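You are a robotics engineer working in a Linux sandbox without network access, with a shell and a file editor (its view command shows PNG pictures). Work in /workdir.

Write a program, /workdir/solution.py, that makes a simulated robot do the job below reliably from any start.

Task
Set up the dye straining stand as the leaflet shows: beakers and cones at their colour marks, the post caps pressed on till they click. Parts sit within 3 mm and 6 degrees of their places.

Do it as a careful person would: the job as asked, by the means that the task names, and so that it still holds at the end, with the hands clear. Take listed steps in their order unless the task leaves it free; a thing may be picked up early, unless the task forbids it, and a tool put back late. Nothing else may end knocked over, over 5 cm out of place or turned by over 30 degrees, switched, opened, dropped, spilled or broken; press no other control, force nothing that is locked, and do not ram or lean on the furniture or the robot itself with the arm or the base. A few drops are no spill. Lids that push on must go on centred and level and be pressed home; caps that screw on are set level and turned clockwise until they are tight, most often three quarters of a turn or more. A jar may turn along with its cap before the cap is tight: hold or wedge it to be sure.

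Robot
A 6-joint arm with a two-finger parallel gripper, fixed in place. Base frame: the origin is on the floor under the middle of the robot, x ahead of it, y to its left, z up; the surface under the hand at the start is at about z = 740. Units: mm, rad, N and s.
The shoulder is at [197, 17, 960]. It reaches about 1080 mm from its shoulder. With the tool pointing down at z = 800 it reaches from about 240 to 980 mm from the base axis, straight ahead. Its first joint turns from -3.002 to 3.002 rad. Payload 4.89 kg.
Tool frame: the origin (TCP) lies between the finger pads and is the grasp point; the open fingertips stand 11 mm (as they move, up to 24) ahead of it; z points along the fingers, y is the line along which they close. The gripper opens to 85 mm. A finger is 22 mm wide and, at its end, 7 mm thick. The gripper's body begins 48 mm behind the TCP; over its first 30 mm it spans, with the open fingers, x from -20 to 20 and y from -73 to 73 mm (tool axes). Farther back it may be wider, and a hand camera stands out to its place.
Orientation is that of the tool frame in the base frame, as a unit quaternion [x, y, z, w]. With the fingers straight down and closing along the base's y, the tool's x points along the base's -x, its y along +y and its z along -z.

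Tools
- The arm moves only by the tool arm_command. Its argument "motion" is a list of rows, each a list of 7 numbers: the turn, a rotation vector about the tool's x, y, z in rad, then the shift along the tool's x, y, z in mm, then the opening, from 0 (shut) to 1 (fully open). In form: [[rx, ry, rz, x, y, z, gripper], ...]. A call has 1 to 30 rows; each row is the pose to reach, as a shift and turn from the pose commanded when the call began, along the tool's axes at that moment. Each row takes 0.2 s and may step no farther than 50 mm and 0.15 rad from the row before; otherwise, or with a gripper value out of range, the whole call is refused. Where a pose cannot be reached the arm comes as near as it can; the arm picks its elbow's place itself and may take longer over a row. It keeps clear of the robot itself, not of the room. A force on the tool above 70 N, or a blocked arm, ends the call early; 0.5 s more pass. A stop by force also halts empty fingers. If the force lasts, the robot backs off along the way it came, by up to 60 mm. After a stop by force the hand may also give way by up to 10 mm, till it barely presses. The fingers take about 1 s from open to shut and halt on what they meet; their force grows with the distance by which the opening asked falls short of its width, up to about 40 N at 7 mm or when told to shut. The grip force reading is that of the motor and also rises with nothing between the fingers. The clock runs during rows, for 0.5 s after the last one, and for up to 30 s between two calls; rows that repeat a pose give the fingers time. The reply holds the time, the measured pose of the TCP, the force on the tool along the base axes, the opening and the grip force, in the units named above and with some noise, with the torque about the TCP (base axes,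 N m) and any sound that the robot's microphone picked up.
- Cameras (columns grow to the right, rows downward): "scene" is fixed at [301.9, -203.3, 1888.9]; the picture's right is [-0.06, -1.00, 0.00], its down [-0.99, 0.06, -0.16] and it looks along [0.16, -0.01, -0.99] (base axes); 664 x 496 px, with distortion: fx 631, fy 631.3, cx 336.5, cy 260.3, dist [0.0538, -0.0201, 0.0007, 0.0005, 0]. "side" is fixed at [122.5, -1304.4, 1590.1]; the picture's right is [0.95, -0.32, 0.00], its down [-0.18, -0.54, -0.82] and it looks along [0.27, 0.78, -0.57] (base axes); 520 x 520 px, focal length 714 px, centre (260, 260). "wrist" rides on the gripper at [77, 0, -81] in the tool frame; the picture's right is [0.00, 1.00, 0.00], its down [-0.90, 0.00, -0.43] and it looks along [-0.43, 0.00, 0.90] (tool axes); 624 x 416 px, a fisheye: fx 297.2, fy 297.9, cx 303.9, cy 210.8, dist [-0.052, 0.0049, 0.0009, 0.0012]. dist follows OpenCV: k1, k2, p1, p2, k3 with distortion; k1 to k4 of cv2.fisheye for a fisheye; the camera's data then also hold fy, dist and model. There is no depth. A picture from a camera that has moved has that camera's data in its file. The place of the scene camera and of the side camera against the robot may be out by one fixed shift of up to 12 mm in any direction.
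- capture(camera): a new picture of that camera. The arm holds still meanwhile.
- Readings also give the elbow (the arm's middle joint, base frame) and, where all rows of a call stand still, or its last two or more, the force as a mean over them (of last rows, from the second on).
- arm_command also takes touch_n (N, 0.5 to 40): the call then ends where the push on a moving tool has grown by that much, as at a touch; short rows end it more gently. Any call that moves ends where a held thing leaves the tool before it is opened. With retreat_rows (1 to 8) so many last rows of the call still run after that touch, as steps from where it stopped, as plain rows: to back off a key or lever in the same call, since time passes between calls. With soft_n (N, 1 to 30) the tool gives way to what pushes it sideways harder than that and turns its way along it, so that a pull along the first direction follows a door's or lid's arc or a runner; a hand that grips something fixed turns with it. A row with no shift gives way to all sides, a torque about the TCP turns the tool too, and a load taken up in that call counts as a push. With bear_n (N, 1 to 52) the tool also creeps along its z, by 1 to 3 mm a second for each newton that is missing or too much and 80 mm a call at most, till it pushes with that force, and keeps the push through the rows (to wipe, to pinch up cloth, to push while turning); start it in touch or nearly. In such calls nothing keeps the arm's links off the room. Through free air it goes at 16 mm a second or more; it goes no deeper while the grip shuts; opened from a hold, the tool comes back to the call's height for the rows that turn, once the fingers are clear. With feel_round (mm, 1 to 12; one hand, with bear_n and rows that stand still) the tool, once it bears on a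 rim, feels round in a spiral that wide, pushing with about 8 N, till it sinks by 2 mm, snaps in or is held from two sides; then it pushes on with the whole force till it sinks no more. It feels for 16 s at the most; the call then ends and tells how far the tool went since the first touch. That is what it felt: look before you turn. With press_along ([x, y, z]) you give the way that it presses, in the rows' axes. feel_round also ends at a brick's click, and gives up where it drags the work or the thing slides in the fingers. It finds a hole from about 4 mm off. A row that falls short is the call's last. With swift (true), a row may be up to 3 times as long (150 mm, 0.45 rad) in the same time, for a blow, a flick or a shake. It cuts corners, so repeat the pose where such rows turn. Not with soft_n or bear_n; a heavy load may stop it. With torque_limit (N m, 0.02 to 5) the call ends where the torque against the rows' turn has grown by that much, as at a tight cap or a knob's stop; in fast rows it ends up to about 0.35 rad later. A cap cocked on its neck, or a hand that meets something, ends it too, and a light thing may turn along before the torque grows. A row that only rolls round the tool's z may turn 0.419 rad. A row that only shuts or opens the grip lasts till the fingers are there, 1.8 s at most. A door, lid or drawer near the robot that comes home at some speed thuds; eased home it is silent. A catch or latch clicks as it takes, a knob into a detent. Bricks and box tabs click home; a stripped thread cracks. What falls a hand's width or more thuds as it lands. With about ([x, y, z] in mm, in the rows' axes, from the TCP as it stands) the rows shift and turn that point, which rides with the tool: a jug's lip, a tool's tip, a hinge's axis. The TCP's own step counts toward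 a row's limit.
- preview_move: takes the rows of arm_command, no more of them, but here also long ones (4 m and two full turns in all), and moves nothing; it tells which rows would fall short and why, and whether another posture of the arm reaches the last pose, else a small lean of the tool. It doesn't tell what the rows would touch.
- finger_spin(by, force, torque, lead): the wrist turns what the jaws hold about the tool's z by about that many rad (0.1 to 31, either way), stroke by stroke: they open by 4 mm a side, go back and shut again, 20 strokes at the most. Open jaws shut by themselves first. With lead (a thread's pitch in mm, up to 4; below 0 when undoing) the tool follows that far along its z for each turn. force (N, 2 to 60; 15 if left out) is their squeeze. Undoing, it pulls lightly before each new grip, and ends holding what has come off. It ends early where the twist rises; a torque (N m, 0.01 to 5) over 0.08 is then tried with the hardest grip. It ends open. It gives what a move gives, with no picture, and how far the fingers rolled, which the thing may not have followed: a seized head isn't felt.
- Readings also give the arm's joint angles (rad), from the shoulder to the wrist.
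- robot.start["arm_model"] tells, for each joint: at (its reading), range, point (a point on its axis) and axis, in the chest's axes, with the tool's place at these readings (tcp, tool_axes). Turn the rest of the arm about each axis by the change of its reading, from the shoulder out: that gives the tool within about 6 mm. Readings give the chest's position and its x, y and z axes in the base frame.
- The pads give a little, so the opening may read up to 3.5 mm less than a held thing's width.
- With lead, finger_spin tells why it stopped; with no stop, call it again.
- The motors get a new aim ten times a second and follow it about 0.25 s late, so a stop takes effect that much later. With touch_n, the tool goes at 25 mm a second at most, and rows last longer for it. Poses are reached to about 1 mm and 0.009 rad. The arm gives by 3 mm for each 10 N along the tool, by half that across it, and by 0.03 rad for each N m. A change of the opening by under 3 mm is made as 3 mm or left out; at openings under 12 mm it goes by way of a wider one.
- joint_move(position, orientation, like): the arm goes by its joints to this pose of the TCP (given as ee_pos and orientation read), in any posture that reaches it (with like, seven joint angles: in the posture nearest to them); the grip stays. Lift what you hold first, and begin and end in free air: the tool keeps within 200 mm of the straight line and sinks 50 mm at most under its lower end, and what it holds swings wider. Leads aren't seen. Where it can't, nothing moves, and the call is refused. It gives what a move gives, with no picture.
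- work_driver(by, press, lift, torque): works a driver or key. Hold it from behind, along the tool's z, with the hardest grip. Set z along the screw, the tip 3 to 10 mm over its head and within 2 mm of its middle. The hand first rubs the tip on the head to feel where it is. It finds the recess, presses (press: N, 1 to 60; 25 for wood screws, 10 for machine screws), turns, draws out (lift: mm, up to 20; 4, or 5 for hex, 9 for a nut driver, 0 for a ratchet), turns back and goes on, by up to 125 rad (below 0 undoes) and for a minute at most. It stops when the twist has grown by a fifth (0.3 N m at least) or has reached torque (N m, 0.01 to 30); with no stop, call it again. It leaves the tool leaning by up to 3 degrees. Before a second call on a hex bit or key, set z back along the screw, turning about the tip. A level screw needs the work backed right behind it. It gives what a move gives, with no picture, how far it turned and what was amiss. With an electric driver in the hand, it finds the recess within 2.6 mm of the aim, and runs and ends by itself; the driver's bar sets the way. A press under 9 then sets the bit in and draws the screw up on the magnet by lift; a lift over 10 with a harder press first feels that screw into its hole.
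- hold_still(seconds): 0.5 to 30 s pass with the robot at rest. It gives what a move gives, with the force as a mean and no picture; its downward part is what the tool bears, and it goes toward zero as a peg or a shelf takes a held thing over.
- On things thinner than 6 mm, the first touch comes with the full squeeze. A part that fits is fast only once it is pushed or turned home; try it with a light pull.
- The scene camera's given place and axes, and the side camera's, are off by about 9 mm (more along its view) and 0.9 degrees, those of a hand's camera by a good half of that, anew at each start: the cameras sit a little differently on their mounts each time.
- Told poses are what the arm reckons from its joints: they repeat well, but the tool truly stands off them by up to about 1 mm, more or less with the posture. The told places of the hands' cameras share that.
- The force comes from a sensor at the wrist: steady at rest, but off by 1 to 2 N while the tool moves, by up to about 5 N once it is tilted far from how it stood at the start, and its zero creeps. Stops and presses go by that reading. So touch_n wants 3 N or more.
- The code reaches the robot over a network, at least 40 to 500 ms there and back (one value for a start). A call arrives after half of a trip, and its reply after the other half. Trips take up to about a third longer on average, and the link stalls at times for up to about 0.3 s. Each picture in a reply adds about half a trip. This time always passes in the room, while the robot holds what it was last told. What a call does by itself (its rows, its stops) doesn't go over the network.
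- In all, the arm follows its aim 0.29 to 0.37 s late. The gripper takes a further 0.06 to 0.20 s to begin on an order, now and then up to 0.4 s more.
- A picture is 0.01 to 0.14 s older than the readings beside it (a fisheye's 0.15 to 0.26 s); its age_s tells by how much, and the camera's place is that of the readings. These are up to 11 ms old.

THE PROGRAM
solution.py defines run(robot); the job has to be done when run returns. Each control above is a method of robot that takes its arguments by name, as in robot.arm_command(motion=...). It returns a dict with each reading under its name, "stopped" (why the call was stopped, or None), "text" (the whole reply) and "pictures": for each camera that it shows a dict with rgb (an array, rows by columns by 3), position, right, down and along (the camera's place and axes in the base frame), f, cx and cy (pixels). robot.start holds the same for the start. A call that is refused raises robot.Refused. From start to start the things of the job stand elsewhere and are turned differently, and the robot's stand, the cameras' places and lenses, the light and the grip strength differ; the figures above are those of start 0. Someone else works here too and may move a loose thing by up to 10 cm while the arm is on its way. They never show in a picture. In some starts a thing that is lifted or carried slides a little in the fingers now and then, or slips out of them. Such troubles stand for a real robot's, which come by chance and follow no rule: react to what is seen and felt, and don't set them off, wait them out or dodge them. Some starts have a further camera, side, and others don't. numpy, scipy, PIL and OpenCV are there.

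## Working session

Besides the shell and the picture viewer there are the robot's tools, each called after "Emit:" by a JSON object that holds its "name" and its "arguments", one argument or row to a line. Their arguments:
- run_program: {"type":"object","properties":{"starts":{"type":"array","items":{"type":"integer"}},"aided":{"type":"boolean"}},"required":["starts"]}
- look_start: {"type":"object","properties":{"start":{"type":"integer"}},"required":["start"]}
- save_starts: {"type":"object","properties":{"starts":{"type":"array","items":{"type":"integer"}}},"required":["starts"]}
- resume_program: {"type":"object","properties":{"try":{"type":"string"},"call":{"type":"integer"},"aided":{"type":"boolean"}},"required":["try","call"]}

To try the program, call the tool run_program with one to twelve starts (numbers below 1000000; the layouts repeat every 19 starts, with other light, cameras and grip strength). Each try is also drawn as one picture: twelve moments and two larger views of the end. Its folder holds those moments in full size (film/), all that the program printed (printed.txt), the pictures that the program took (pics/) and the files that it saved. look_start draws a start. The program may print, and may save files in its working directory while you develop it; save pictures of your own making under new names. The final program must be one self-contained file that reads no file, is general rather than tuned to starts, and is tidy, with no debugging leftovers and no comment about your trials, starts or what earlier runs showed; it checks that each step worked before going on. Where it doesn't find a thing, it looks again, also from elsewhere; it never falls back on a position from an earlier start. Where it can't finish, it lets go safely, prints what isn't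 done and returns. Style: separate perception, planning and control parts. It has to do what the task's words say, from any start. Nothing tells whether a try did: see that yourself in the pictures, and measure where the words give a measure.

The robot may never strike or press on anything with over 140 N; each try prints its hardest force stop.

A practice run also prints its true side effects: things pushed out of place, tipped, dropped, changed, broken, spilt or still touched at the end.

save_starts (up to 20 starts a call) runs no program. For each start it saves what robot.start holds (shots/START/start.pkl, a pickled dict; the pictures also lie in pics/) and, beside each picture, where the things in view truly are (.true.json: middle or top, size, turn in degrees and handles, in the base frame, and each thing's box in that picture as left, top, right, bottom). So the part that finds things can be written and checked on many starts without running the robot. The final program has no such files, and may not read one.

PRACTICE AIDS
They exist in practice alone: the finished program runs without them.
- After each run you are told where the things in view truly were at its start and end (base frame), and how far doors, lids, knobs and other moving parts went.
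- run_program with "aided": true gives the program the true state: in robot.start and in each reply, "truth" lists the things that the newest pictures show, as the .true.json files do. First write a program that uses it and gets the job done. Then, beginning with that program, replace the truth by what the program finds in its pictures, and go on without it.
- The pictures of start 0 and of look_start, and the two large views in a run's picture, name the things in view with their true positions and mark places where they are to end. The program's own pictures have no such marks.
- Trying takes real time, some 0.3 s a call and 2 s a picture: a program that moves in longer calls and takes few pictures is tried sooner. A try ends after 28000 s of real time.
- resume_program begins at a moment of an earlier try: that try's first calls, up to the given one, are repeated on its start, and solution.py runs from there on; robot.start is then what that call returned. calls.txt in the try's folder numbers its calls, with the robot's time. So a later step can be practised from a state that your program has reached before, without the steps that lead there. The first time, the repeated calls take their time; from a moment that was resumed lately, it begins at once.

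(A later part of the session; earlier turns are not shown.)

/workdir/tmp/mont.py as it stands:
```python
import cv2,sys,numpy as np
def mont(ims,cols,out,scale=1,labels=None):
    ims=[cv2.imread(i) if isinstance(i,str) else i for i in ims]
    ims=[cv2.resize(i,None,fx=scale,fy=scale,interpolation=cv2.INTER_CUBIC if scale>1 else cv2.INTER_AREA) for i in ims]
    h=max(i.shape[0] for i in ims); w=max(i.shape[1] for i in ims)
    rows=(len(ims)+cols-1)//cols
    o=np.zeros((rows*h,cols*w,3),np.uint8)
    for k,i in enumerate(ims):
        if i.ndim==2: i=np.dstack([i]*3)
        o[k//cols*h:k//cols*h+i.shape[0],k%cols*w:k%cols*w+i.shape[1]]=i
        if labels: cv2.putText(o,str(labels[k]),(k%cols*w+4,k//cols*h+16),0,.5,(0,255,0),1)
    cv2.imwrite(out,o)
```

```bash
cd /workdir && cat tmp/devtail.py tmp/lib.py tmp/show.py tmp/crop.py tmp/dimfit.py; ls runs; ls tmp
```

```text
# ---- development logging ----
import pickle, traceback, functools, os
np.set_printoptions(precision=2, suppress=True, linewidth=190)
class _D: calls=0; log=None; job=None; n=0; t0=time.time()
def dprint(*a):
    if _D.log is None: _D.log=open('dev.txt','w',buffering=1)
    print(*a,file=_D.log)
def _p(at): return '(%.1f %.1f %.1f | yaw %.1f tilt %.1f)'%(*at[:3,3],heading(at[:3,0]),angle(at[:3,2],Z))
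def _wrap(cls,name,after=None,before=None):
    f=getattr(cls,name)
    @functools.wraps(f)
    def g(*a,**k):
        b=before(*a,**k) if before else None
        r=f(*a,**k)
        if after: after(r,b,*a,**k)
        return r
    setattr(cls,name,g)
def _look(v,b,arm):
    j=_D.job; _D.n+=1
    os.makedirs('v',exist_ok=True)
    d=dict(rgb=cv2.imencode('.png',v.rgb)[1],tool=v.tool,mount=v.mount,opening=v.opening,focal=v.focal,centre=v.centre,bend=v.bend,
           bodies={n:(x.shape.name,x.pose) for n,x in j.scene.bodies.items()} if j.scene else {},held=(j.held.shape.name,j.held.pose) if j.held else None,mat=j.scene.mat.pose if j.scene and j.scene.mat else None)
    pickle.dump(d,open('v/%03d.pkl'%_D.n,'wb'))
    dprint('   look',_D.n,'t=%.0f'%arm.reading['time'],'aim-view',(b[:3,3]-v.tool[:3,3]),'%.2f'%apart(b,v.tool)[1])
_wrap(Arm,'look',_look,lambda arm:arm.aim.copy())
def _send(r,b,arm,poses,**o):
    txt=[l for l in arm.reading['text'].split('\n') if l.split(':')[0] not in ('time','ee_pos','orientation','force','moment','opening','grasp_force','joint angles','elbow',"joints allow a turn about the tool's z of",'chest position','chest axes')]
    txt=[l for l in txt if not l.startswith('mean force')]
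    if o or not r or txt:
        dprint('   send',len(poses),{k:v for k,v in o.items() if k!='press_along'},'ok' if r else 'NOT','short',poses[-1][:3,3]-arm.measured[:3,3],'F',arm.force,'op',arm.opening,' '.join(txt).replace('the force on the tool changed by as much as was asked; the commanded pose now lies on the row\'s line, as far along as the tool got','TOUCH')[:260])
_wrap(Arm,'send',_send)
def _step(j,s):
    dprint('STEP',s.name,'t=%.0f real=%.0f call=%d'%(j.arm.reading['time'],time.time()-_D.t0,_D.calls))
    pickle.dump(dict(bodies={n:(x.shape.name,x.pose) for n,x in j.scene.bodies.items()},seated=list(j.scene.seated),mat=j.scene.mat.pose,level=j.scene.level,mount=j.arm.mount,aim=j.arm.aim,bias=j.arm.bias,grip=j.arm.grip,reading={k:v for k,v in j.arm.reading.items() if k!='truth'},model=_D.model),open('state%d.pkl'%_D.calls,'wb'))
_wrap(Job,'attempt',before=_step)
class _Robot:
    def __init__(s,r): s.r=r; s.start=dict(r.start); s.Refused=r.Refused
    def __getattr__(s,n):
        def f(**k): _D.calls+=1; return getattr(s.r,n)(**k)
        return f
def _resume(j,d):
    S={s.name:s for s in [RACK,make_base([CUES[c] for c in COLOURS]),POST,PLATE,BRIDGE,SIEVE,CAP,PESTLE,*BEAKERS.values(),*CONES.values()]}
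    B={n:Body(S[s],p) for n,(s,p) in d['bodies'].items()}
    j.scene=sc=Scene(B['base']); sc.bodies=B; sc.mat=Body(MAT,d['mat']); sc.level=d['level']; sc.table=sc.level-MAT_HEIGHT
    sc.seated={s.name:s for st in j.stages for s in st if s.name in d['seated']}
    j.planner=Planner(j.kinematics,sc,j.allowed)
    for k in ('mount','aim','bias','grip','reading'): setattr(j.arm,k,d[k])
    sv=j.survey; j.find_stand=lambda:'resumed'; j.survey=lambda o=None:None if isinstance(o,str) else sv(o)
_wrap(Job,'choose',lambda r,b,j,s:dprint('  plan',r[0],'final' if r[2] else 'REGRIP',_p(r[1].start),'lean %.0f/%.0f yaw %.0f/%.0f open %.0f'%(lean(r[1].start@r[1].grip),lean(r[1].goal@r[1].grip),heading(-(r[1].start@r[1].grip)[:3,0]),heading(-(r[1].goal@r[1].grip)[:3,0]),r[1].opening)))
_wrap(Scene,'locate',lambda r,b,s,n,v,*a:dprint('  locate',n,r,_p(s.bodies[n].pose),'moved',s.bodies[n].middle-b,'sup %.2f'%fit(s.bodies[n],v,s.others(n),(.01,)*3,(.01,)*3,(2,)).support),lambda s,n,v,*a:s.bodies[n].middle)
def _rev(r,b,s,*a):
    for n,x in b.items():
        if x is not s.bodies[n]: dprint('  REVIEW moved',n,s.bodies[n].middle-x.middle)
_wrap(Scene,'review',_rev,lambda s,*a:dict(s.bodies))
_wrap(Scene,'add_parts',lambda r,b,s,*a:dprint('  parts missing',[x.name for x in r],'mat',s.mat is not None,[(n,round(angle(x.axis,Z))) for n,x in s.bodies.items() if angle(x.axis,Z)>1]))
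_wrap(Scene,'fit_stand',lambda r,b,s,*a:dprint('    stand',r,s.base.pose[:3,3]-b[:3,3],'%.2f'%apart(b,s.base.pose)[1]),lambda s,*a:s.base.pose)
_wrap(Scene,'fit_seated',lambda r,b,s,n,*a:dprint('    seated',n,s.bodies[n].pose[:3,3]-b[:3,3],'rel',apply(inverse(s.base.pose@s.seated[n].seat),s.bodies[n].pose[:3,3])),lambda s,n,*a:s.bodies[n].pose)
_wrap(Job,'grasp',lambda r,b,j,*a:dprint('  grasped op',j.arm.opening,'of',HOLDS[j.held.shape].width,'gf',j.arm.reading['grasp_force']))
_fit_held=fit_held
def fit_held(held,view,others):
    r=_fit_held(held,view,others); R=view.tool[:3,:3]
    dprint('    held sup %.2f n %d'%(r.support,r.count),'d',R.T@(r.body.middle-held.middle),'rot',np.degrees(R.T@rotation_vector(r.body.pose@inverse(held.pose))))
    return r
_misfit=misfit
def misfit(body,seat):
    r=_misfit(body,seat); dprint('    misfit',np.array(r)); return r
_run=run
def run(robot):
    init=Job.__init__
    robot=_Robot(robot); state=None
    if robot.start.get('time',0)>1 or 'arm_model' not in robot.start or 'time' not in robot.start:
        state=pickle.load(open(open('/workdir/resume.txt').read().strip(),'rb')); robot.start.update(state['model']); robot.start.update(state['reading'])
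    _D.model={k:robot.start[k] for k in ('arm_model','chest position','chest axes')}
    def patched(self,robot):
        init(self,robot); _D.job=self
        if state: _resume(self,state)
    Job.__init__=patched
    ex=Setback.__init__
    def sb(self,*a): dprint('SETBACK',*a); ex(self,*a)
    Setback.__init__=sb
    try: _run(robot)
    except Exception: dprint(traceback.format_exc()); raise
    finally: dprint('END real=%.0f'%(time.time()-_D.t0),time.strftime('%X',time.gmtime(_D.t0)))
import sys,pickle,time,glob
sys.path.insert(0,'/workdir/tmp')
src=''.join(open(f).read() for f in sorted(glob.glob('/workdir/src/*.py')))
open('/workdir/tmp/sol.py','w').write(src)
from sol import *
import sol
from mont import mont
from truth import truth
np.set_printoptions(precision=2,suppress=True,linewidth=170)
def draw(view,bodies,others=(),zoom=1,crop=None,reach=2):
    im=cv2.resize(view.rgb[:,:,::-1],None,fx=zoom,fy=zoom,interpolation=cv2.INTER_CUBIC)
    for b in bodies:
        t=Trace(b,view,[o for o in others if o is not b])
        if len(t.place)<4: continue
        place,across,scale,off,w=t.match(b.pose,reach)
        for p,o,ww in zip(view.project(place),off,w):
            good=ww/(1+o**4)>.4
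            cv2.circle(im,tuple(np.round(((p+.5)*zoom-.5)*8).astype(int)),5,(0,255,0) if good else (0,0,255),-1,cv2.LINE_AA,3)
    if crop is not None:
        c=view.project(crop[0])*zoom; r=int(crop[1]*zoom)
        im=cv2.getRectSubPix(im,(2*r,2*r),tuple(map(float,c)))
    return im
SHAPES={s.name:s for s in [RACK,make_base([CUES[c] for c in COLOURS]),POST,PLATE,BRIDGE,SIEVE,CAP,PESTLE,*BEAKERS.values(),*CONES.values()]}
def rdir(r): return sorted(glob.glob(f'/workdir/runs/*{r}'))[-1]
def load(r,k):
    d=pickle.load(open(f'{rdir(r)}/v/{k:03d}.pkl','rb'))
    cam=d['tool']@NOMINAL_MOUNT
    v=View(dict(position=cam[:3,3],right=cam[:3,0],down=cam[:3,1],along=cam[:3,2],f=d['focal'][0],fy=d['focal'][1],cx=d['centre'][0],cy=d['centre'][1],dist=d['bend'],model='fisheye',rgb=cv2.imdecode(d['rgb'],1)),d['mount'],d['opening'])
    B={n:Body(SHAPES[s],p) for n,(s,p) in d['bodies'].items()}
    H=Body(SHAPES[d['held'][0]],v.tool@d['held'][1]) if d['held'] else None
    v.mat=Body(MAT,d['mat']) if d['mat'] is not None else None
    return v,B,H
def scene_of(v,B):
    sc=Scene(B['base']); sc.bodies=dict(B); sc.mat=v.mat
    steps={s.name:s for st in leaflet(COLOURS) for s in st}
    sc.seated={n:steps[n] for n in B if n in steps}
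    return sc
from lib import *
r=sys.argv[1]; ks=[int(k) for k in sys.argv[2].split(',')]; z=float(sys.argv[3]) if len(sys.argv)>3 else 1; raw=len(sys.argv)>4
ims=[]
for k in ks:
    v,B,H=load(r,k); bs=list(B.values())+([H] if H else [])
    ims.append(draw(v,[] if raw else bs,bs,z)[:,int(50*z):int(560*z)])
mont(ims,min(len(ims),max(1,int(1600/(510*z)))),'/workdir/tmp/a.png',1,ks)
from lib import *
# crop.py run ks zoom half [raw]: crops round the TCP (or named body)
r=sys.argv[1]; ks=[int(k) for k in sys.argv[2].split(',')]; z=float(sys.argv[3]); h=int(sys.argv[4]); opt=sys.argv[5:] 
ims=[];labs=[]
for k in ks:
    v,B,H=load(r,k); bs=list(B.values())+([H] if H else [])
    c=H.middle if H else apply(v.tool,70*Z)
    for o in opt:
        if o in B: c=B[o].middle
    if 'fit' in opt and H:
        H=fit_held(H,v,list(B.values())).body; bs[-1]=H
    for raw in ([0,1] if 'both' in opt else [int('raw' in opt)]):
        im=draw(v,[] if raw else bs,bs,z,(c,h))
        if 'gamma' in opt: im=(255*(im/255.)**.55).astype(np.uint8)
        ims.append(im); labs.append(k)
mont(ims,min(len(ims),max(1,int(1700/(2*h*z)))),'/workdir/tmp/a.png',1,labs)
from lib import *
import re,collections
def cases(r,name):
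    """(view, body, others) with height and tilt known: first in-hand view after a grasp, and pre-grasp views."""
    out=[]; last=None; fresh=False
    for l in open(rdir(r)+'/dev.txt'):
        m=re.match(r'\s+look (\d+)',l)
        if m:
            last=int(m[1])
            if fresh:
                v,B,H=load(r,last); fresh=False
                if H and name in H.shape.name and ok: out.append((v,Body(SHAPES[H.shape.name],orth(H.pose)),list(B.values()),'hand'))
        m=re.match(r'\s+locate (.*?) True \((\S+) (\S+) (\S+) \| yaw (\S+) tilt (\S+)\)',l)
        if m:
            ok=m[6]=='0.0'
            if name in m[1] and ok:
                v,B,H=load(r,last); b=B.pop(m[1])
                out.append((v,Body(b.shape,shift(*map(float,m.groups()[1:4]))@turn(Z,float(m[5]))),list(B.values()),'pre'))
        if 'grasped' in l: fresh=True
    return out
def orth(p): return pose(p[:3,3],Rotation.from_matrix(p[:3,:3]).as_matrix())
def analyse(cs,reach=3,verbose=True):
    rows=[];keys={}
    for i,(v,b,oth,tag) in enumerate(cs):
        b=fit(b,[v],oth,(3,3,.01),(.01,.01,.5 if b.shape.symmetry else .01)).body
        tr=Trace(b,v,oth,2000)
        pl,ac,sc,off,w=tr.match(b.pose,reach); a=ac@b.pose[:3,:3]
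        for p,t,aa,s,o,ww,cr in zip(tr.place,tr.tangent,a,sc,off,w,tr.crease):
            if ww<.6: continue
            r=np.hypot(*p[:2]); terms={('x',i):aa[0]*s,('y',i):aa[1]*s}
            if not b.shape.symmetry or (b.shape is POST and r<6):
                out=np.append(p[:2]/r,0)
                if abs(t[2])>.3: terms[('limb',int(p[2]//18*18))]=aa@out*s
                else: terms[('r',round(r,1),round(p[2],1))]=aa@out*s; terms[('z',round(r,1),round(p[2],1))]=aa[2]*s
            else:
                terms[('t',i)]=np.cross(p,aa)[2]*s/100
                hx,hy=b.shape.skin[:,:2].max(0)
                if abs(abs(p[0])-hx)<.01: terms[('hx',)]=aa[0]*np.sign(p[0])*s
                if abs(abs(p[1])-hy)<.01: terms[('hy',)]=aa[1]*np.sign(p[1])*s
                if abs(abs(p[0])-hx)>.01 and abs(abs(p[1])-hy)>.01: terms[('hole',int(min(abs(p[0]),abs(abs(p[0])-74))>20 and min(abs(abs(p[0])-37),abs(abs(p[0])-128))<6 and abs(p[1])<6))]=s
                if abs(t[2])<.3: terms[('zz',round(p[2]))]=aa[2]*s
            rows.append((terms,o))
            for k in terms: keys.setdefault(k,len(keys))
    A=np.zeros((len(rows),len(keys))); y=np.array([o for _,o in rows])
    for j,(t,_) in enumerate(rows):
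        for k,x in t.items(): A[j,keys[k]]=x
    w=np.ones(len(y))
    for _ in range(8):
        N=A.T@(A*w[:,None])+.3*np.eye(len(keys)); x=np.linalg.solve(N,A.T@(w*y)); w=1/(1+((y-A@x)/.5)**2)
    sd=np.sqrt(np.diag(np.linalg.inv(N)))*.5
    print(len(cs),'views; med res %.2f'%np.median(abs(y-A@x)),'; '.join('%s %+.2f(%.2f,n%d)'%(','.join(map(str,k)),x[j],sd[j],(A[:,j]!=0).sum()) for k,j in sorted(keys.items(),key=lambda kv:str(kv[0][1:])) if k[0] not in 'xyt'))
if __name__=='__main__':
    for name in sys.argv[2:]:
        print(name,end=': '); analyse(sum([cases(r,name) for r in sys.argv[1].split(',')],[]))
002_start1
003_start0
004_start0
005_start10
005_start8
006_start0
006_start1
006_start10
006_start12
006_start14
006_start16
006_start6
006_start7
006_start8
006_start9
007_start1
008_start1
008_start14
008_start8
009_start14
a.png
b.png
c.png
cal.pkl
cal0.pkl
cal6.pkl
crop.py
d0.png
d10.png
d14.png
d8.png
devhead.py
devtail.py
dimfit.py
dims.py
dims2.py
dims3.py
dims4.py
dims5.py
explore2.py
explore3.py
leaf0.png
lib.py
m0.png
m12.png
m18.png
m6.png
mont.py
o.txt
q.py
s0.png
show.py
sol.py
t1.py
t10.py
t2.py
t3.py
t4.py
t5.py
t6.py
t7.py
t8.py
t9.py
truth.py
w.png
```

Emit:
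{"name": "run_program", "arguments": {
  "starts": [8,14,0,12]
}}

```text
start 8: the program ran to its end; ended at 430 s after 182 calls; force stops 0; side effects: none; picture: runs/010_start8/film.png
truly, at the start (base frame, mm): stand base middle [532.0, -378.0, 765.0], turned 100.0 degrees; well plate middle [377.0, -16.0, 755.0], turned -93.0 degrees; bridge middle [391.0, -391.0, 755.0], turned -90.0 degrees; square post middle [593.0, -9.0, 816.0], turned -90.0 degrees; square post middle [594.0, -89.0, 816.0], turned -90.0 degrees; yellow beaker middle [489.0, -87.0, 778.0], turned -90.0 degrees; yellow filter cone middle [594.0, -768.0, 789.0], turned -90.0 degrees; mesh sieve middle [483.0, -602.0, 759.0], turned -90.0 degrees; pink beaker middle [517.0, -157.0, 778.0], turned -118.0 degrees; pink filter cone middle [593.0, -620.0, 789.0], turned -90.0 degrees; mesh sieve middle [483.0, -688.0, 759.0], turned -90.0 degrees; teal beaker middle [473.0, -22.0, 778.0], turned 1.0 degrees; teal filter cone middle [593.0, -694.0, 789.0], turned -90.0 degrees; mesh sieve middle [518.0, -766.0, 759.0], turned -97.0 degrees; pestle middle [606.0, -129.0, 795.0], turned -154.0 degrees; post cap middle [307.0, -574.0, 749.0], turned 169.0 degrees
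truly, at the end (base frame, mm): stand base middle [532.0, -378.0, 765.0], turned 100.0 degrees; well plate middle [515.0, -381.0, 777.0], turned 99.0 degrees; bridge middle [514.0, -381.0, 872.0], turned -80.0 degrees; square post middle [493.0, -254.0, 822.0], turned -170.0 degrees; square post middle [535.0, -507.0, 822.0], turned -81.0 degrees; yellow beaker middle [527.0, -454.0, 800.0], turned -119.0 degrees; yellow filter cone middle [594.0, -768.0, 789.0], turned -90.0 degrees; mesh sieve middle [483.0, -602.0, 759.0], turned -90.0 degrees; pink beaker middle [515.0, -381.0, 800.0], turned -148.0 degrees; pink filter cone middle [593.0, -620.0, 789.0], turned -90.0 degrees; mesh sieve middle [483.0, -688.0, 759.0], turned -90.0 degrees; teal beaker middle [503.0, -308.0, 800.0], turned -44.0 degrees; teal filter cone middle [593.0, -694.0, 789.0], turned -90.0 degrees; mesh sieve middle [518.0, -766.0, 759.0], turned -97.0 degrees; pestle middle [606.0, -129.0, 795.0], turned -154.0 degrees; post cap middle [307.0, -574.0, 749.0], turned 169.0 degrees
Setback: no cap was found that the hand can take.
Setback: no cap was found that the hand can take.
Setback: no cap was found that the hand can take.

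start 14: the program ran to its end; ended at 678 s after 452 calls; force stops 0; side effects: none; picture: runs/010_start14/film.png
truly, at the start (base frame, mm): stand base middle [421.0, -242.0, 765.0], turned -89.0 degrees; well plate middle [244.0, 83.0, 755.0], turned 79.0 degrees; bridge middle [286.0, -246.0, 755.0], turned -89.0 degrees; square post middle [481.0, 139.0, 816.0], turned -89.0 degrees; square post middle [483.0, 59.0, 816.0], turned -89.0 degrees; yellow beaker middle [378.0, 60.0, 778.0], turned -89.0 degrees; yellow filter cone middle [495.0, -620.0, 789.0], turned -89.0 degrees; mesh sieve middle [376.0, -469.0, 759.0], turned -1.0 degrees; pink beaker middle [395.0, -45.0, 778.0], turned 46.0 degrees; pink filter cone middle [492.0, -472.0, 789.0], turned -89.0 degrees; mesh sieve middle [362.0, -549.0, 759.0], turned -169.0 degrees; teal beaker middle [354.0, 144.0, 778.0], turned 12.0 degrees; teal filter cone middle [493.0, -546.0, 789.0], turned -89.0 degrees; mesh sieve middle [336.0, -641.0, 759.0], turned 54.0 degrees; pestle middle [485.0, -26.0, 795.0], turned -89.0 degrees; post cap middle [268.0, -479.0, 758.0], turned 118.0 degrees
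truly, at the end (base frame, mm): stand base middle [421.0, -242.0, 765.0], turned -89.0 degrees; well plate middle [439.0, -242.0, 777.0], turned 91.0 degrees; bridge middle [439.0, -242.0, 872.0], turned -89.0 degrees; square post middle [442.0, -370.0, 822.0], turned -179.0 degrees; square post middle [435.0, -114.0, 822.0], turned -89.0 degrees; yellow beaker middle [438.0, -169.0, 800.0], turned -134.0 degrees; yellow filter cone middle [438.0, -168.0, 860.0], turned -74.0 degrees; mesh sieve middle [438.0, -168.0, 895.0], turned 30.0 degrees; pink beaker middle [439.0, -242.0, 800.0], turned 31.0 degrees; pink filter cone middle [440.0, -242.0, 860.0], turned -73.0 degrees; mesh sieve middle [441.0, -241.0, 895.0], turned -139.0 degrees; teal beaker middle [441.0, -316.0, 800.0], turned -49.0 degrees; teal filter cone middle [442.0, -315.0, 860.0], turned -89.0 degrees; mesh sieve middle [443.0, -315.0, 895.0], turned 68.0 degrees; pestle middle [439.0, -16.0, 760.0], turned -102.0 degrees; post cap middle [435.0, -114.0, 887.0], turned 148.0 degrees
Setback: the pestle would not go into its place.
Setback: no pestle was found that the hand can take.
Setback: no pestle was found that the hand can take.

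start 0: the program ran to its end; ended at 688 s after 364 calls; force stops 0; side effects: none; picture: runs/010_start0/film.png
truly, at the start (base frame, mm): stand base middle [483.0, -240.0, 765.0], turned -90.0 degrees; well plate middle [316.0, 166.0, 755.0], turned -86.0 degrees; bridge middle [348.0, -240.0, 755.0], turned -90.0 degrees; square post middle [551.0, 141.0, 816.0], turned -90.0 degrees; square post middle [551.0, 61.0, 816.0], turned -90.0 degrees; yellow beaker middle [446.0, 63.0, 778.0], turned -90.0 degrees; yellow filter cone middle [549.0, -618.0, 789.0], turned -90.0 degrees; mesh sieve middle [458.0, -445.0, 759.0], turned 30.0 degrees; pink beaker middle [450.0, -54.0, 778.0], turned -90.0 degrees; pink filter cone middle [549.0, -470.0, 789.0], turned -90.0 degrees; mesh sieve middle [439.0, -538.0, 759.0], turned -90.0 degrees; teal beaker middle [426.0, 207.0, 774.0], turned 119.0 degrees; teal filter cone middle [549.0, -544.0, 789.0], turned -90.0 degrees; mesh sieve middle [361.0, -659.0, 759.0], turned 112.0 degrees; pestle middle [559.0, -40.0, 795.0], turned 25.0 degrees; post cap middle [323.0, -475.0, 758.0], turned -180.0 degrees
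truly, at the end (base frame, mm): stand base middle [483.0, -240.0, 765.0], turned -90.0 degrees; well plate middle [501.0, -240.0, 777.0], turned 90.0 degrees; bridge middle [500.0, -239.0, 872.0], turned -90.0 degrees; square post middle [501.0, -367.0, 822.0], turned 180.0 degrees; square post middle [500.0, -111.0, 822.0], turned -90.0 degrees; yellow beaker middle [500.0, -166.0, 800.0], turned -135.0 degrees; yellow filter cone middle [500.0, -164.0, 860.0], turned -76.0 degrees; mesh sieve middle [500.0, -165.0, 895.0], turned -15.0 degrees; pink beaker middle [501.0, -240.0, 800.0], turned -105.0 degrees; pink filter cone middle [500.0, -238.0, 860.0], turned -78.0 degrees; mesh sieve middle [500.0, -239.0, 895.0], turned -80.0 degrees; teal beaker middle [501.0, -313.0, 800.0], turned -30.0 degrees; teal filter cone middle [501.0, -312.0, 860.0], turned -75.0 degrees; mesh sieve middle [501.0, -312.0, 895.0], turned 142.0 degrees; pestle middle [447.0, -357.0, 801.0], turned 10.0 degrees; post cap middle [500.0, -111.0, 887.0], turned -150.0 degrees
Setback: the bridge slipped out of the fingers.

start 12: the program ran to its end; ended at 627 s after 342 calls; force stops 0; side effects: none; picture: runs/010_start12/film.png
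truly, at the start (base frame, mm): stand base middle [580.0, -390.0, 765.0], turned -90.0 degrees; well plate middle [461.0, -5.0, 755.0], turned -86.0 degrees; bridge middle [445.0, -390.0, 755.0], turned -90.0 degrees; square post middle [650.0, -10.0, 816.0], turned -90.0 degrees; square post middle [650.0, -90.0, 816.0], turned -90.0 degrees; yellow beaker middle [577.0, -44.0, 778.0], turned 32.0 degrees; yellow filter cone middle [645.0, -769.0, 789.0], turned -90.0 degrees; mesh sieve middle [561.0, -606.0, 759.0], turned 74.0 degrees; pink beaker middle [589.0, -127.0, 778.0], turned -40.0 degrees; pink filter cone middle [645.0, -621.0, 789.0], turned -90.0 degrees; mesh sieve middle [535.0, -688.0, 759.0], turned -90.0 degrees; teal beaker middle [566.0, 57.0, 774.0], turned 141.0 degrees; teal filter cone middle [645.0, -695.0, 789.0], turned -90.0 degrees; mesh sieve middle [491.0, -800.0, 759.0], turned -88.0 degrees; pestle middle [624.0, -195.0, 795.0], turned -133.0 degrees; post cap middle [420.0, -609.0, 758.0], turned -175.0 degrees
truly, at the end (base frame, mm): stand base middle [580.0, -390.0, 765.0], turned -90.0 degrees; well plate middle [598.0, -390.0, 777.0], turned -90.0 degrees; bridge middle [598.0, -390.0, 872.0], turned -90.0 degrees; square post middle [598.0, -518.0, 822.0], turned 180.0 degrees; square post middle [598.0, -262.0, 822.0], turned -90.0 degrees; yellow beaker middle [598.0, -316.0, 800.0], turned -13.0 degrees; yellow filter cone middle [599.0, -315.0, 860.0], turned -80.0 degrees; mesh sieve middle [600.0, -316.0, 895.0], turned 13.0 degrees; pink beaker middle [598.0, -390.0, 800.0], turned -56.0 degrees; pink filter cone middle [598.0, -389.0, 860.0], turned -75.0 degrees; mesh sieve middle [598.0, -390.0, 895.0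], turned -75.0 degrees; teal beaker middle [598.0, -464.0, 800.0], turned -10.0 degrees; teal filter cone middle [597.0, -463.0, 860.0], turned -76.0 degrees; mesh sieve middle [598.0, -464.0, 895.0], turned -73.0 degrees; pestle middle [544.0, -508.0, 801.0], turned -60.0 degrees; post cap middle [598.0, -262.0, 887.0], turned -147.0 degrees
```

View /workdir/runs/010_start12/film.png

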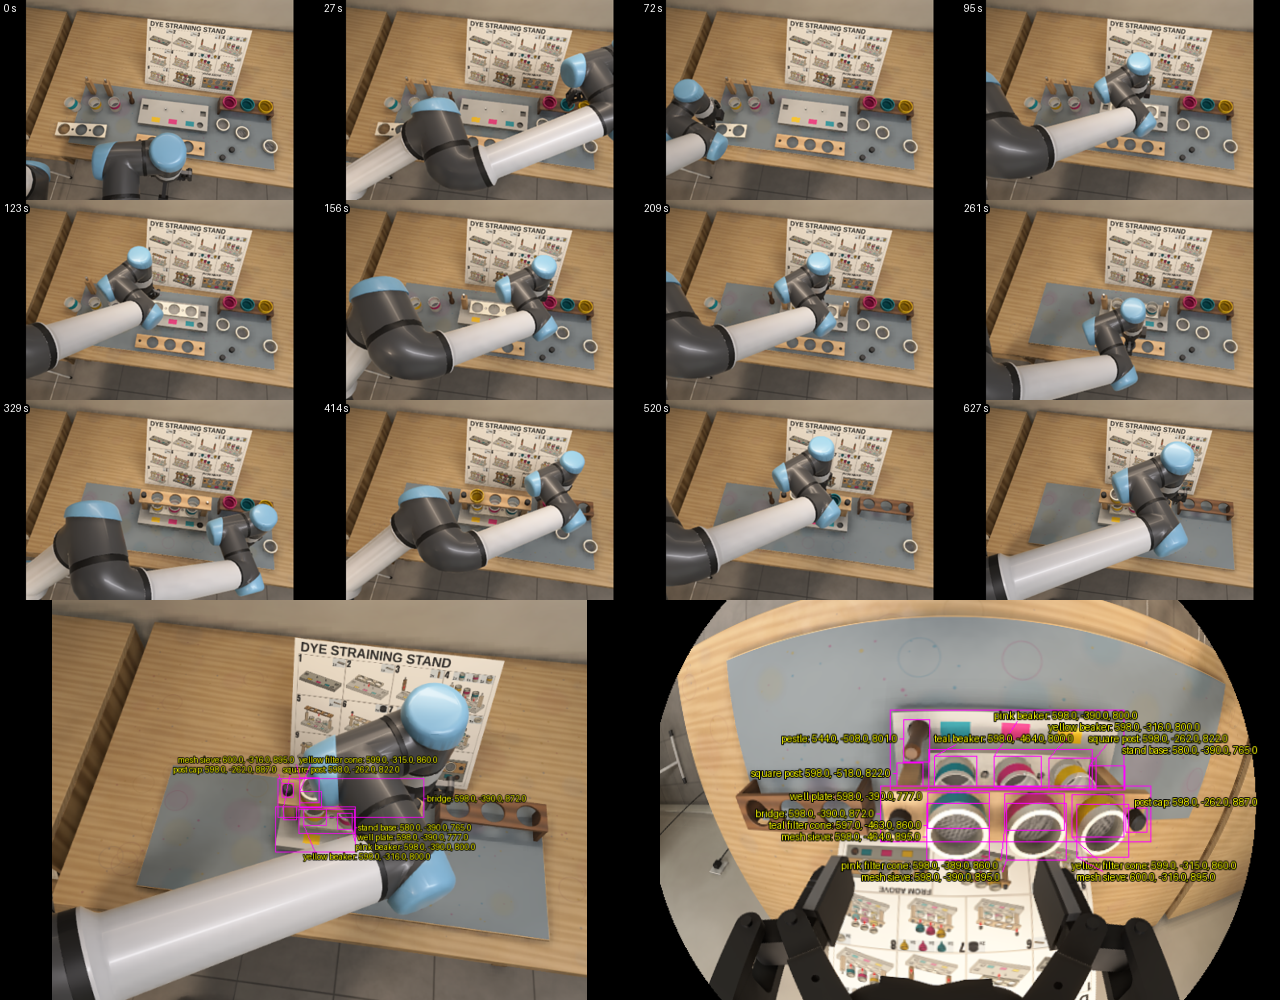

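```bash
cd /workdir && tail -qn1 runs/010_*/dev.txt; awk '/STEP pestle/{f=1} f' runs/010_start14/dev.txt | cut -c1-200 | head -90
```

```text
END real=1332 10:35:06
END real=1269 10:35:06
END real=1386 10:35:05
END real=892 10:35:09
STEP pestle t=513 real=1016 call=308
  plan loose pestle 0 final (485.5 -26.5 748.5 | yaw -15.0 tilt 0.0) lean 6/6 yaw -15/-0 open 30
   look 73 t=520 aim-view [ 1.14 -0.56 -0.18] 0.19
  locate loose pestle 0 True (485.3 -26.6 748.5 | yaw -10.5 tilt 0.0) moved [-0.19 -0.07 -0.01] sup 0.87
   send 12 {'touch_n': 4} ok short [-0.76  0.37 -0.09] F [ 0.4 -0.3  0.6] op 30.8 
  grasped op 17.7 of 16 gf 30.6
   look 74 t=532 aim-view [-1.64  0.41  0.87] 0.21
    held sup 0.73 n 99 d [0.21 0.02 0.  ] rot [-0.19  0.    0.02]
    stand True [-0.22  0.33  0.51] 0.04
   look 75 t=534 aim-view [0.04 0.   0.09] 0.24
    held sup 0.67 n 103 d [ 0.61 -0.15 -0.47] rot [ 0.2   7.23 -0.06]
    stand True [ 0.   -0.22  0.22] 0.01
   look 76 t=536 aim-view [-0.06  0.95 -0.01] 0.20
    held sup 0.58 n 104 d [ 0.46  0.15 -1.92] rot [ 0.07 11.51 -0.04]
    stand True [-0.12 -0.05  0.05] 0.01
   look 77 t=538 aim-view [ 0.11 -0.43 -0.84] 0.36
    held sup 0.74 n 100 d [-2.63 -0.02  0.75] rot [ -0.13 -15.44   0.03]
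    stand True [-0.07  0.13 -0.16] 0.01
   look 78 t=539 aim-view [-0.2  -0.04  0.28] 0.10
    held sup 0.64 n 102 d [ 2.32 -0.21 -0.55] rot [ 0.33  6.01 -0.11]
    stand True [ 0.13 -0.11  0.16] 0.01
   send 15 {'touch_n': 5} NOT short [ -0.49   0.3  -18.8 ] F [-0.2 -0.7  0.3] op 17.7 stopped in row 5: TOUCH
    misfit [ 0.57 15.8   0.04]
    misfit [ 0.57 15.8   0.04]
   look 79 t=545 aim-view [ 0.99 -0.1   0.22] 0.14
    held sup 0.64 n 103 d [ 0.53  0.18 -2.3 ] rot [ 0.13 10.43 -0.05]
    stand True [-0.13 -0.04 -0.06] 0.01
   look 80 t=546 aim-view [-0.32 -0.22  0.38] 0.19
    held sup 0.71 n 99 d [-2.91  0.04  2.04] rot [ -0.24 -15.64   0.05]
    stand True [ 0.05  0.07 -0.17] 0.01
   look 81 t=548 aim-view [-0.31 -0.28 -0.85] 0.30
    held sup 0.67 n 102 d [ 2.4  -0.13 -1.03] rot [ 0.28  7.56 -0.06]
    stand True [0.07 0.05 0.19] 0.01
   look 82 t=550 aim-view [-0.2   0.04  0.18] 0.39
    held sup 0.56 n 104 d [ 0.94  0.11 -1.53] rot [ 0.02 10.13 -0.01]
    stand True [-0.04 -0.04  0.13] 0.03
   send 15 {'touch_n': 5} NOT short [  0.58  -0.2  -20.66] F [-1.4 -0.8  0.6] op 17.7 stopped in row 4: TOUCH
    misfit [ 0.37 17.76  0.41]
    misfit [ 0.37 17.76  0.41]
   look 83 t=556 aim-view [-0.28  0.06 -0.03] 0.07
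    held sup 0.71 n 99 d [-3.62  0.04  1.72] rot [ -0.29 -17.04   0.04]
    stand True [-0.04 -0.11 -0.06] 0.00
   look 84 t=557 aim-view [ 0.06 -0.22  0.19] 0.11
    held sup 0.59 n 103 d [ 2.53 -0.17  0.94] rot [ 0.23  5.25 -0.07]
    stand True [-0.01  0.06 -0.02] 0.02
   look 85 t=559 aim-view [-0.11 -0.02  0.24] 0.19
    held sup 0.57 n 104 d [ 0.66  0.05 -2.21] rot [ 0.2  11.35 -0.09]
    stand True [ 0.04  0.07 -0.17] 0.02
   look 86 t=561 aim-view [ 0.45  0.33 -0.63] 0.28
    held sup 0.70 n 99 d [-2.87  0.1   1.74] rot [ -0.42 -17.36   0.09]
    stand True [-0.04  0.06 -0.04] 0.01
   send 15 {'touch_n': 5} NOT short [  0.48   0.03 -18.67] F [-0.9 -0.9  0.9] op 17.7 stopped in row 5: TOUCH
    misfit [ 0.49 15.64  0.29]
    misfit [ 0.49 15.64  0.29]
   look 87 t=566 aim-view [-1.25  0.41  0.28] 0.08
    held sup 0.65 n 103 d [ 2.06 -0.16 -0.07] rot [ 0.13  7.77 -0.03]
    stand True [ 0.12 -0.16  0.08] 0.01
   look 88 t=568 aim-view [ 0.79 -0.62 -0.2 ] 0.31
    held sup 0.53 n 101 d [ 1.55 -0.1  -1.77] rot [ 0.44 10.26 -0.21]
    stand True [-0.14  0.14  0.07] 0.01
   look 89 t=570 aim-view [-0.07 -0.17 -0.65] 0.32
    held sup 0.52 n 104 d [ 4.05 -0.09 -0.2 ] rot [ 0.07  9.22 -0.04]
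    stand True [ 0.02 -0.03 -0.23] 0.01
   look 90 t=572 aim-view [-0.03  0.72  0.64] 0.27
    held sup 0.49 n 106 d [-5.6   0.17  2.44] rot [  0.07 -12.94  -0.04]
    stand True [ 0.06  0.01 -0.17] 0.01
   send 15 {'touch_n': 5} NOT short [ -0.42  -0.26 -19.23] F [-1.4 -1.   0.5] op 17.7 stopped in row 5: TOUCH
    misfit [ 0.76 16.26  0.13]
    misfit [ 0.76 16.26  0.13]
   look 91 t=577 aim-view [-0.34 -0.1   0.42] 0.36
    held sup 0.60 n 107 d [ 2.47 -0.07 -1.54] rot [ 0.2  10.36 -0.12]
    stand True [ 0.01 -0.07  0.39] 0.03
   look 92 t=579 aim-view [ 0.22  0.38 -0.33] 0.37
    held sup 0.52 n 109 d [-3.33 -0.01  4.96] rot [  0.07 -12.72  -0.04]
    stand True [-0.02  0.05 -0.15] 0.02
   look 93 t=581 aim-view [-0.05 -0.56  0.38] 0.33
    held sup 0.52 n 112 d [ 2.53 -0.06 -1.58] rot [ 0.24  8.81 -0.12]
    stand True [0.01 0.04 0.17] 0.01
   look 94 t=582 aim-view [ 0.41 -0.15 -0.67] 0.15
    held sup 0.49 n 113 d [ 3.58 -0.12 -1.31] rot [ 0.12 10.63 -0.09]
    stand True [-0.09 -0.   -0.02] 0.00
   send 15 {'touch_n': 5} NOT short [  0.28   0.87 -13.11] F [-2.8 -2.3  0.3] op 17.7 stopped in row 9: TOUCH
    misfit [ 0.47 10.16  0.14]
   send 6 {'bear_n': 9, 'soft_n': 2} ok short [1.5 0.3 1.5] F [-4.8 -1.6  7.5] op 17.7 
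   look 95 t=590 aim-view [-1.09 -0.17  0.01] 0.45
    held sup 0.37 n 84 d [-1.19 -0.09  0.12] rot [ 0.06  1.3  -0.06]
    misfit [0.62 8.65 0.27]
   look 96 t=592 aim-view [-0.41 -0.82  0.18] 0.41
    held sup 0.40 n 110 d [-4.58  0.03  1.12] rot [-0.02 -9.24  0.02]
    stand True [ 0.09  0.03 -0.23] 0.01
```

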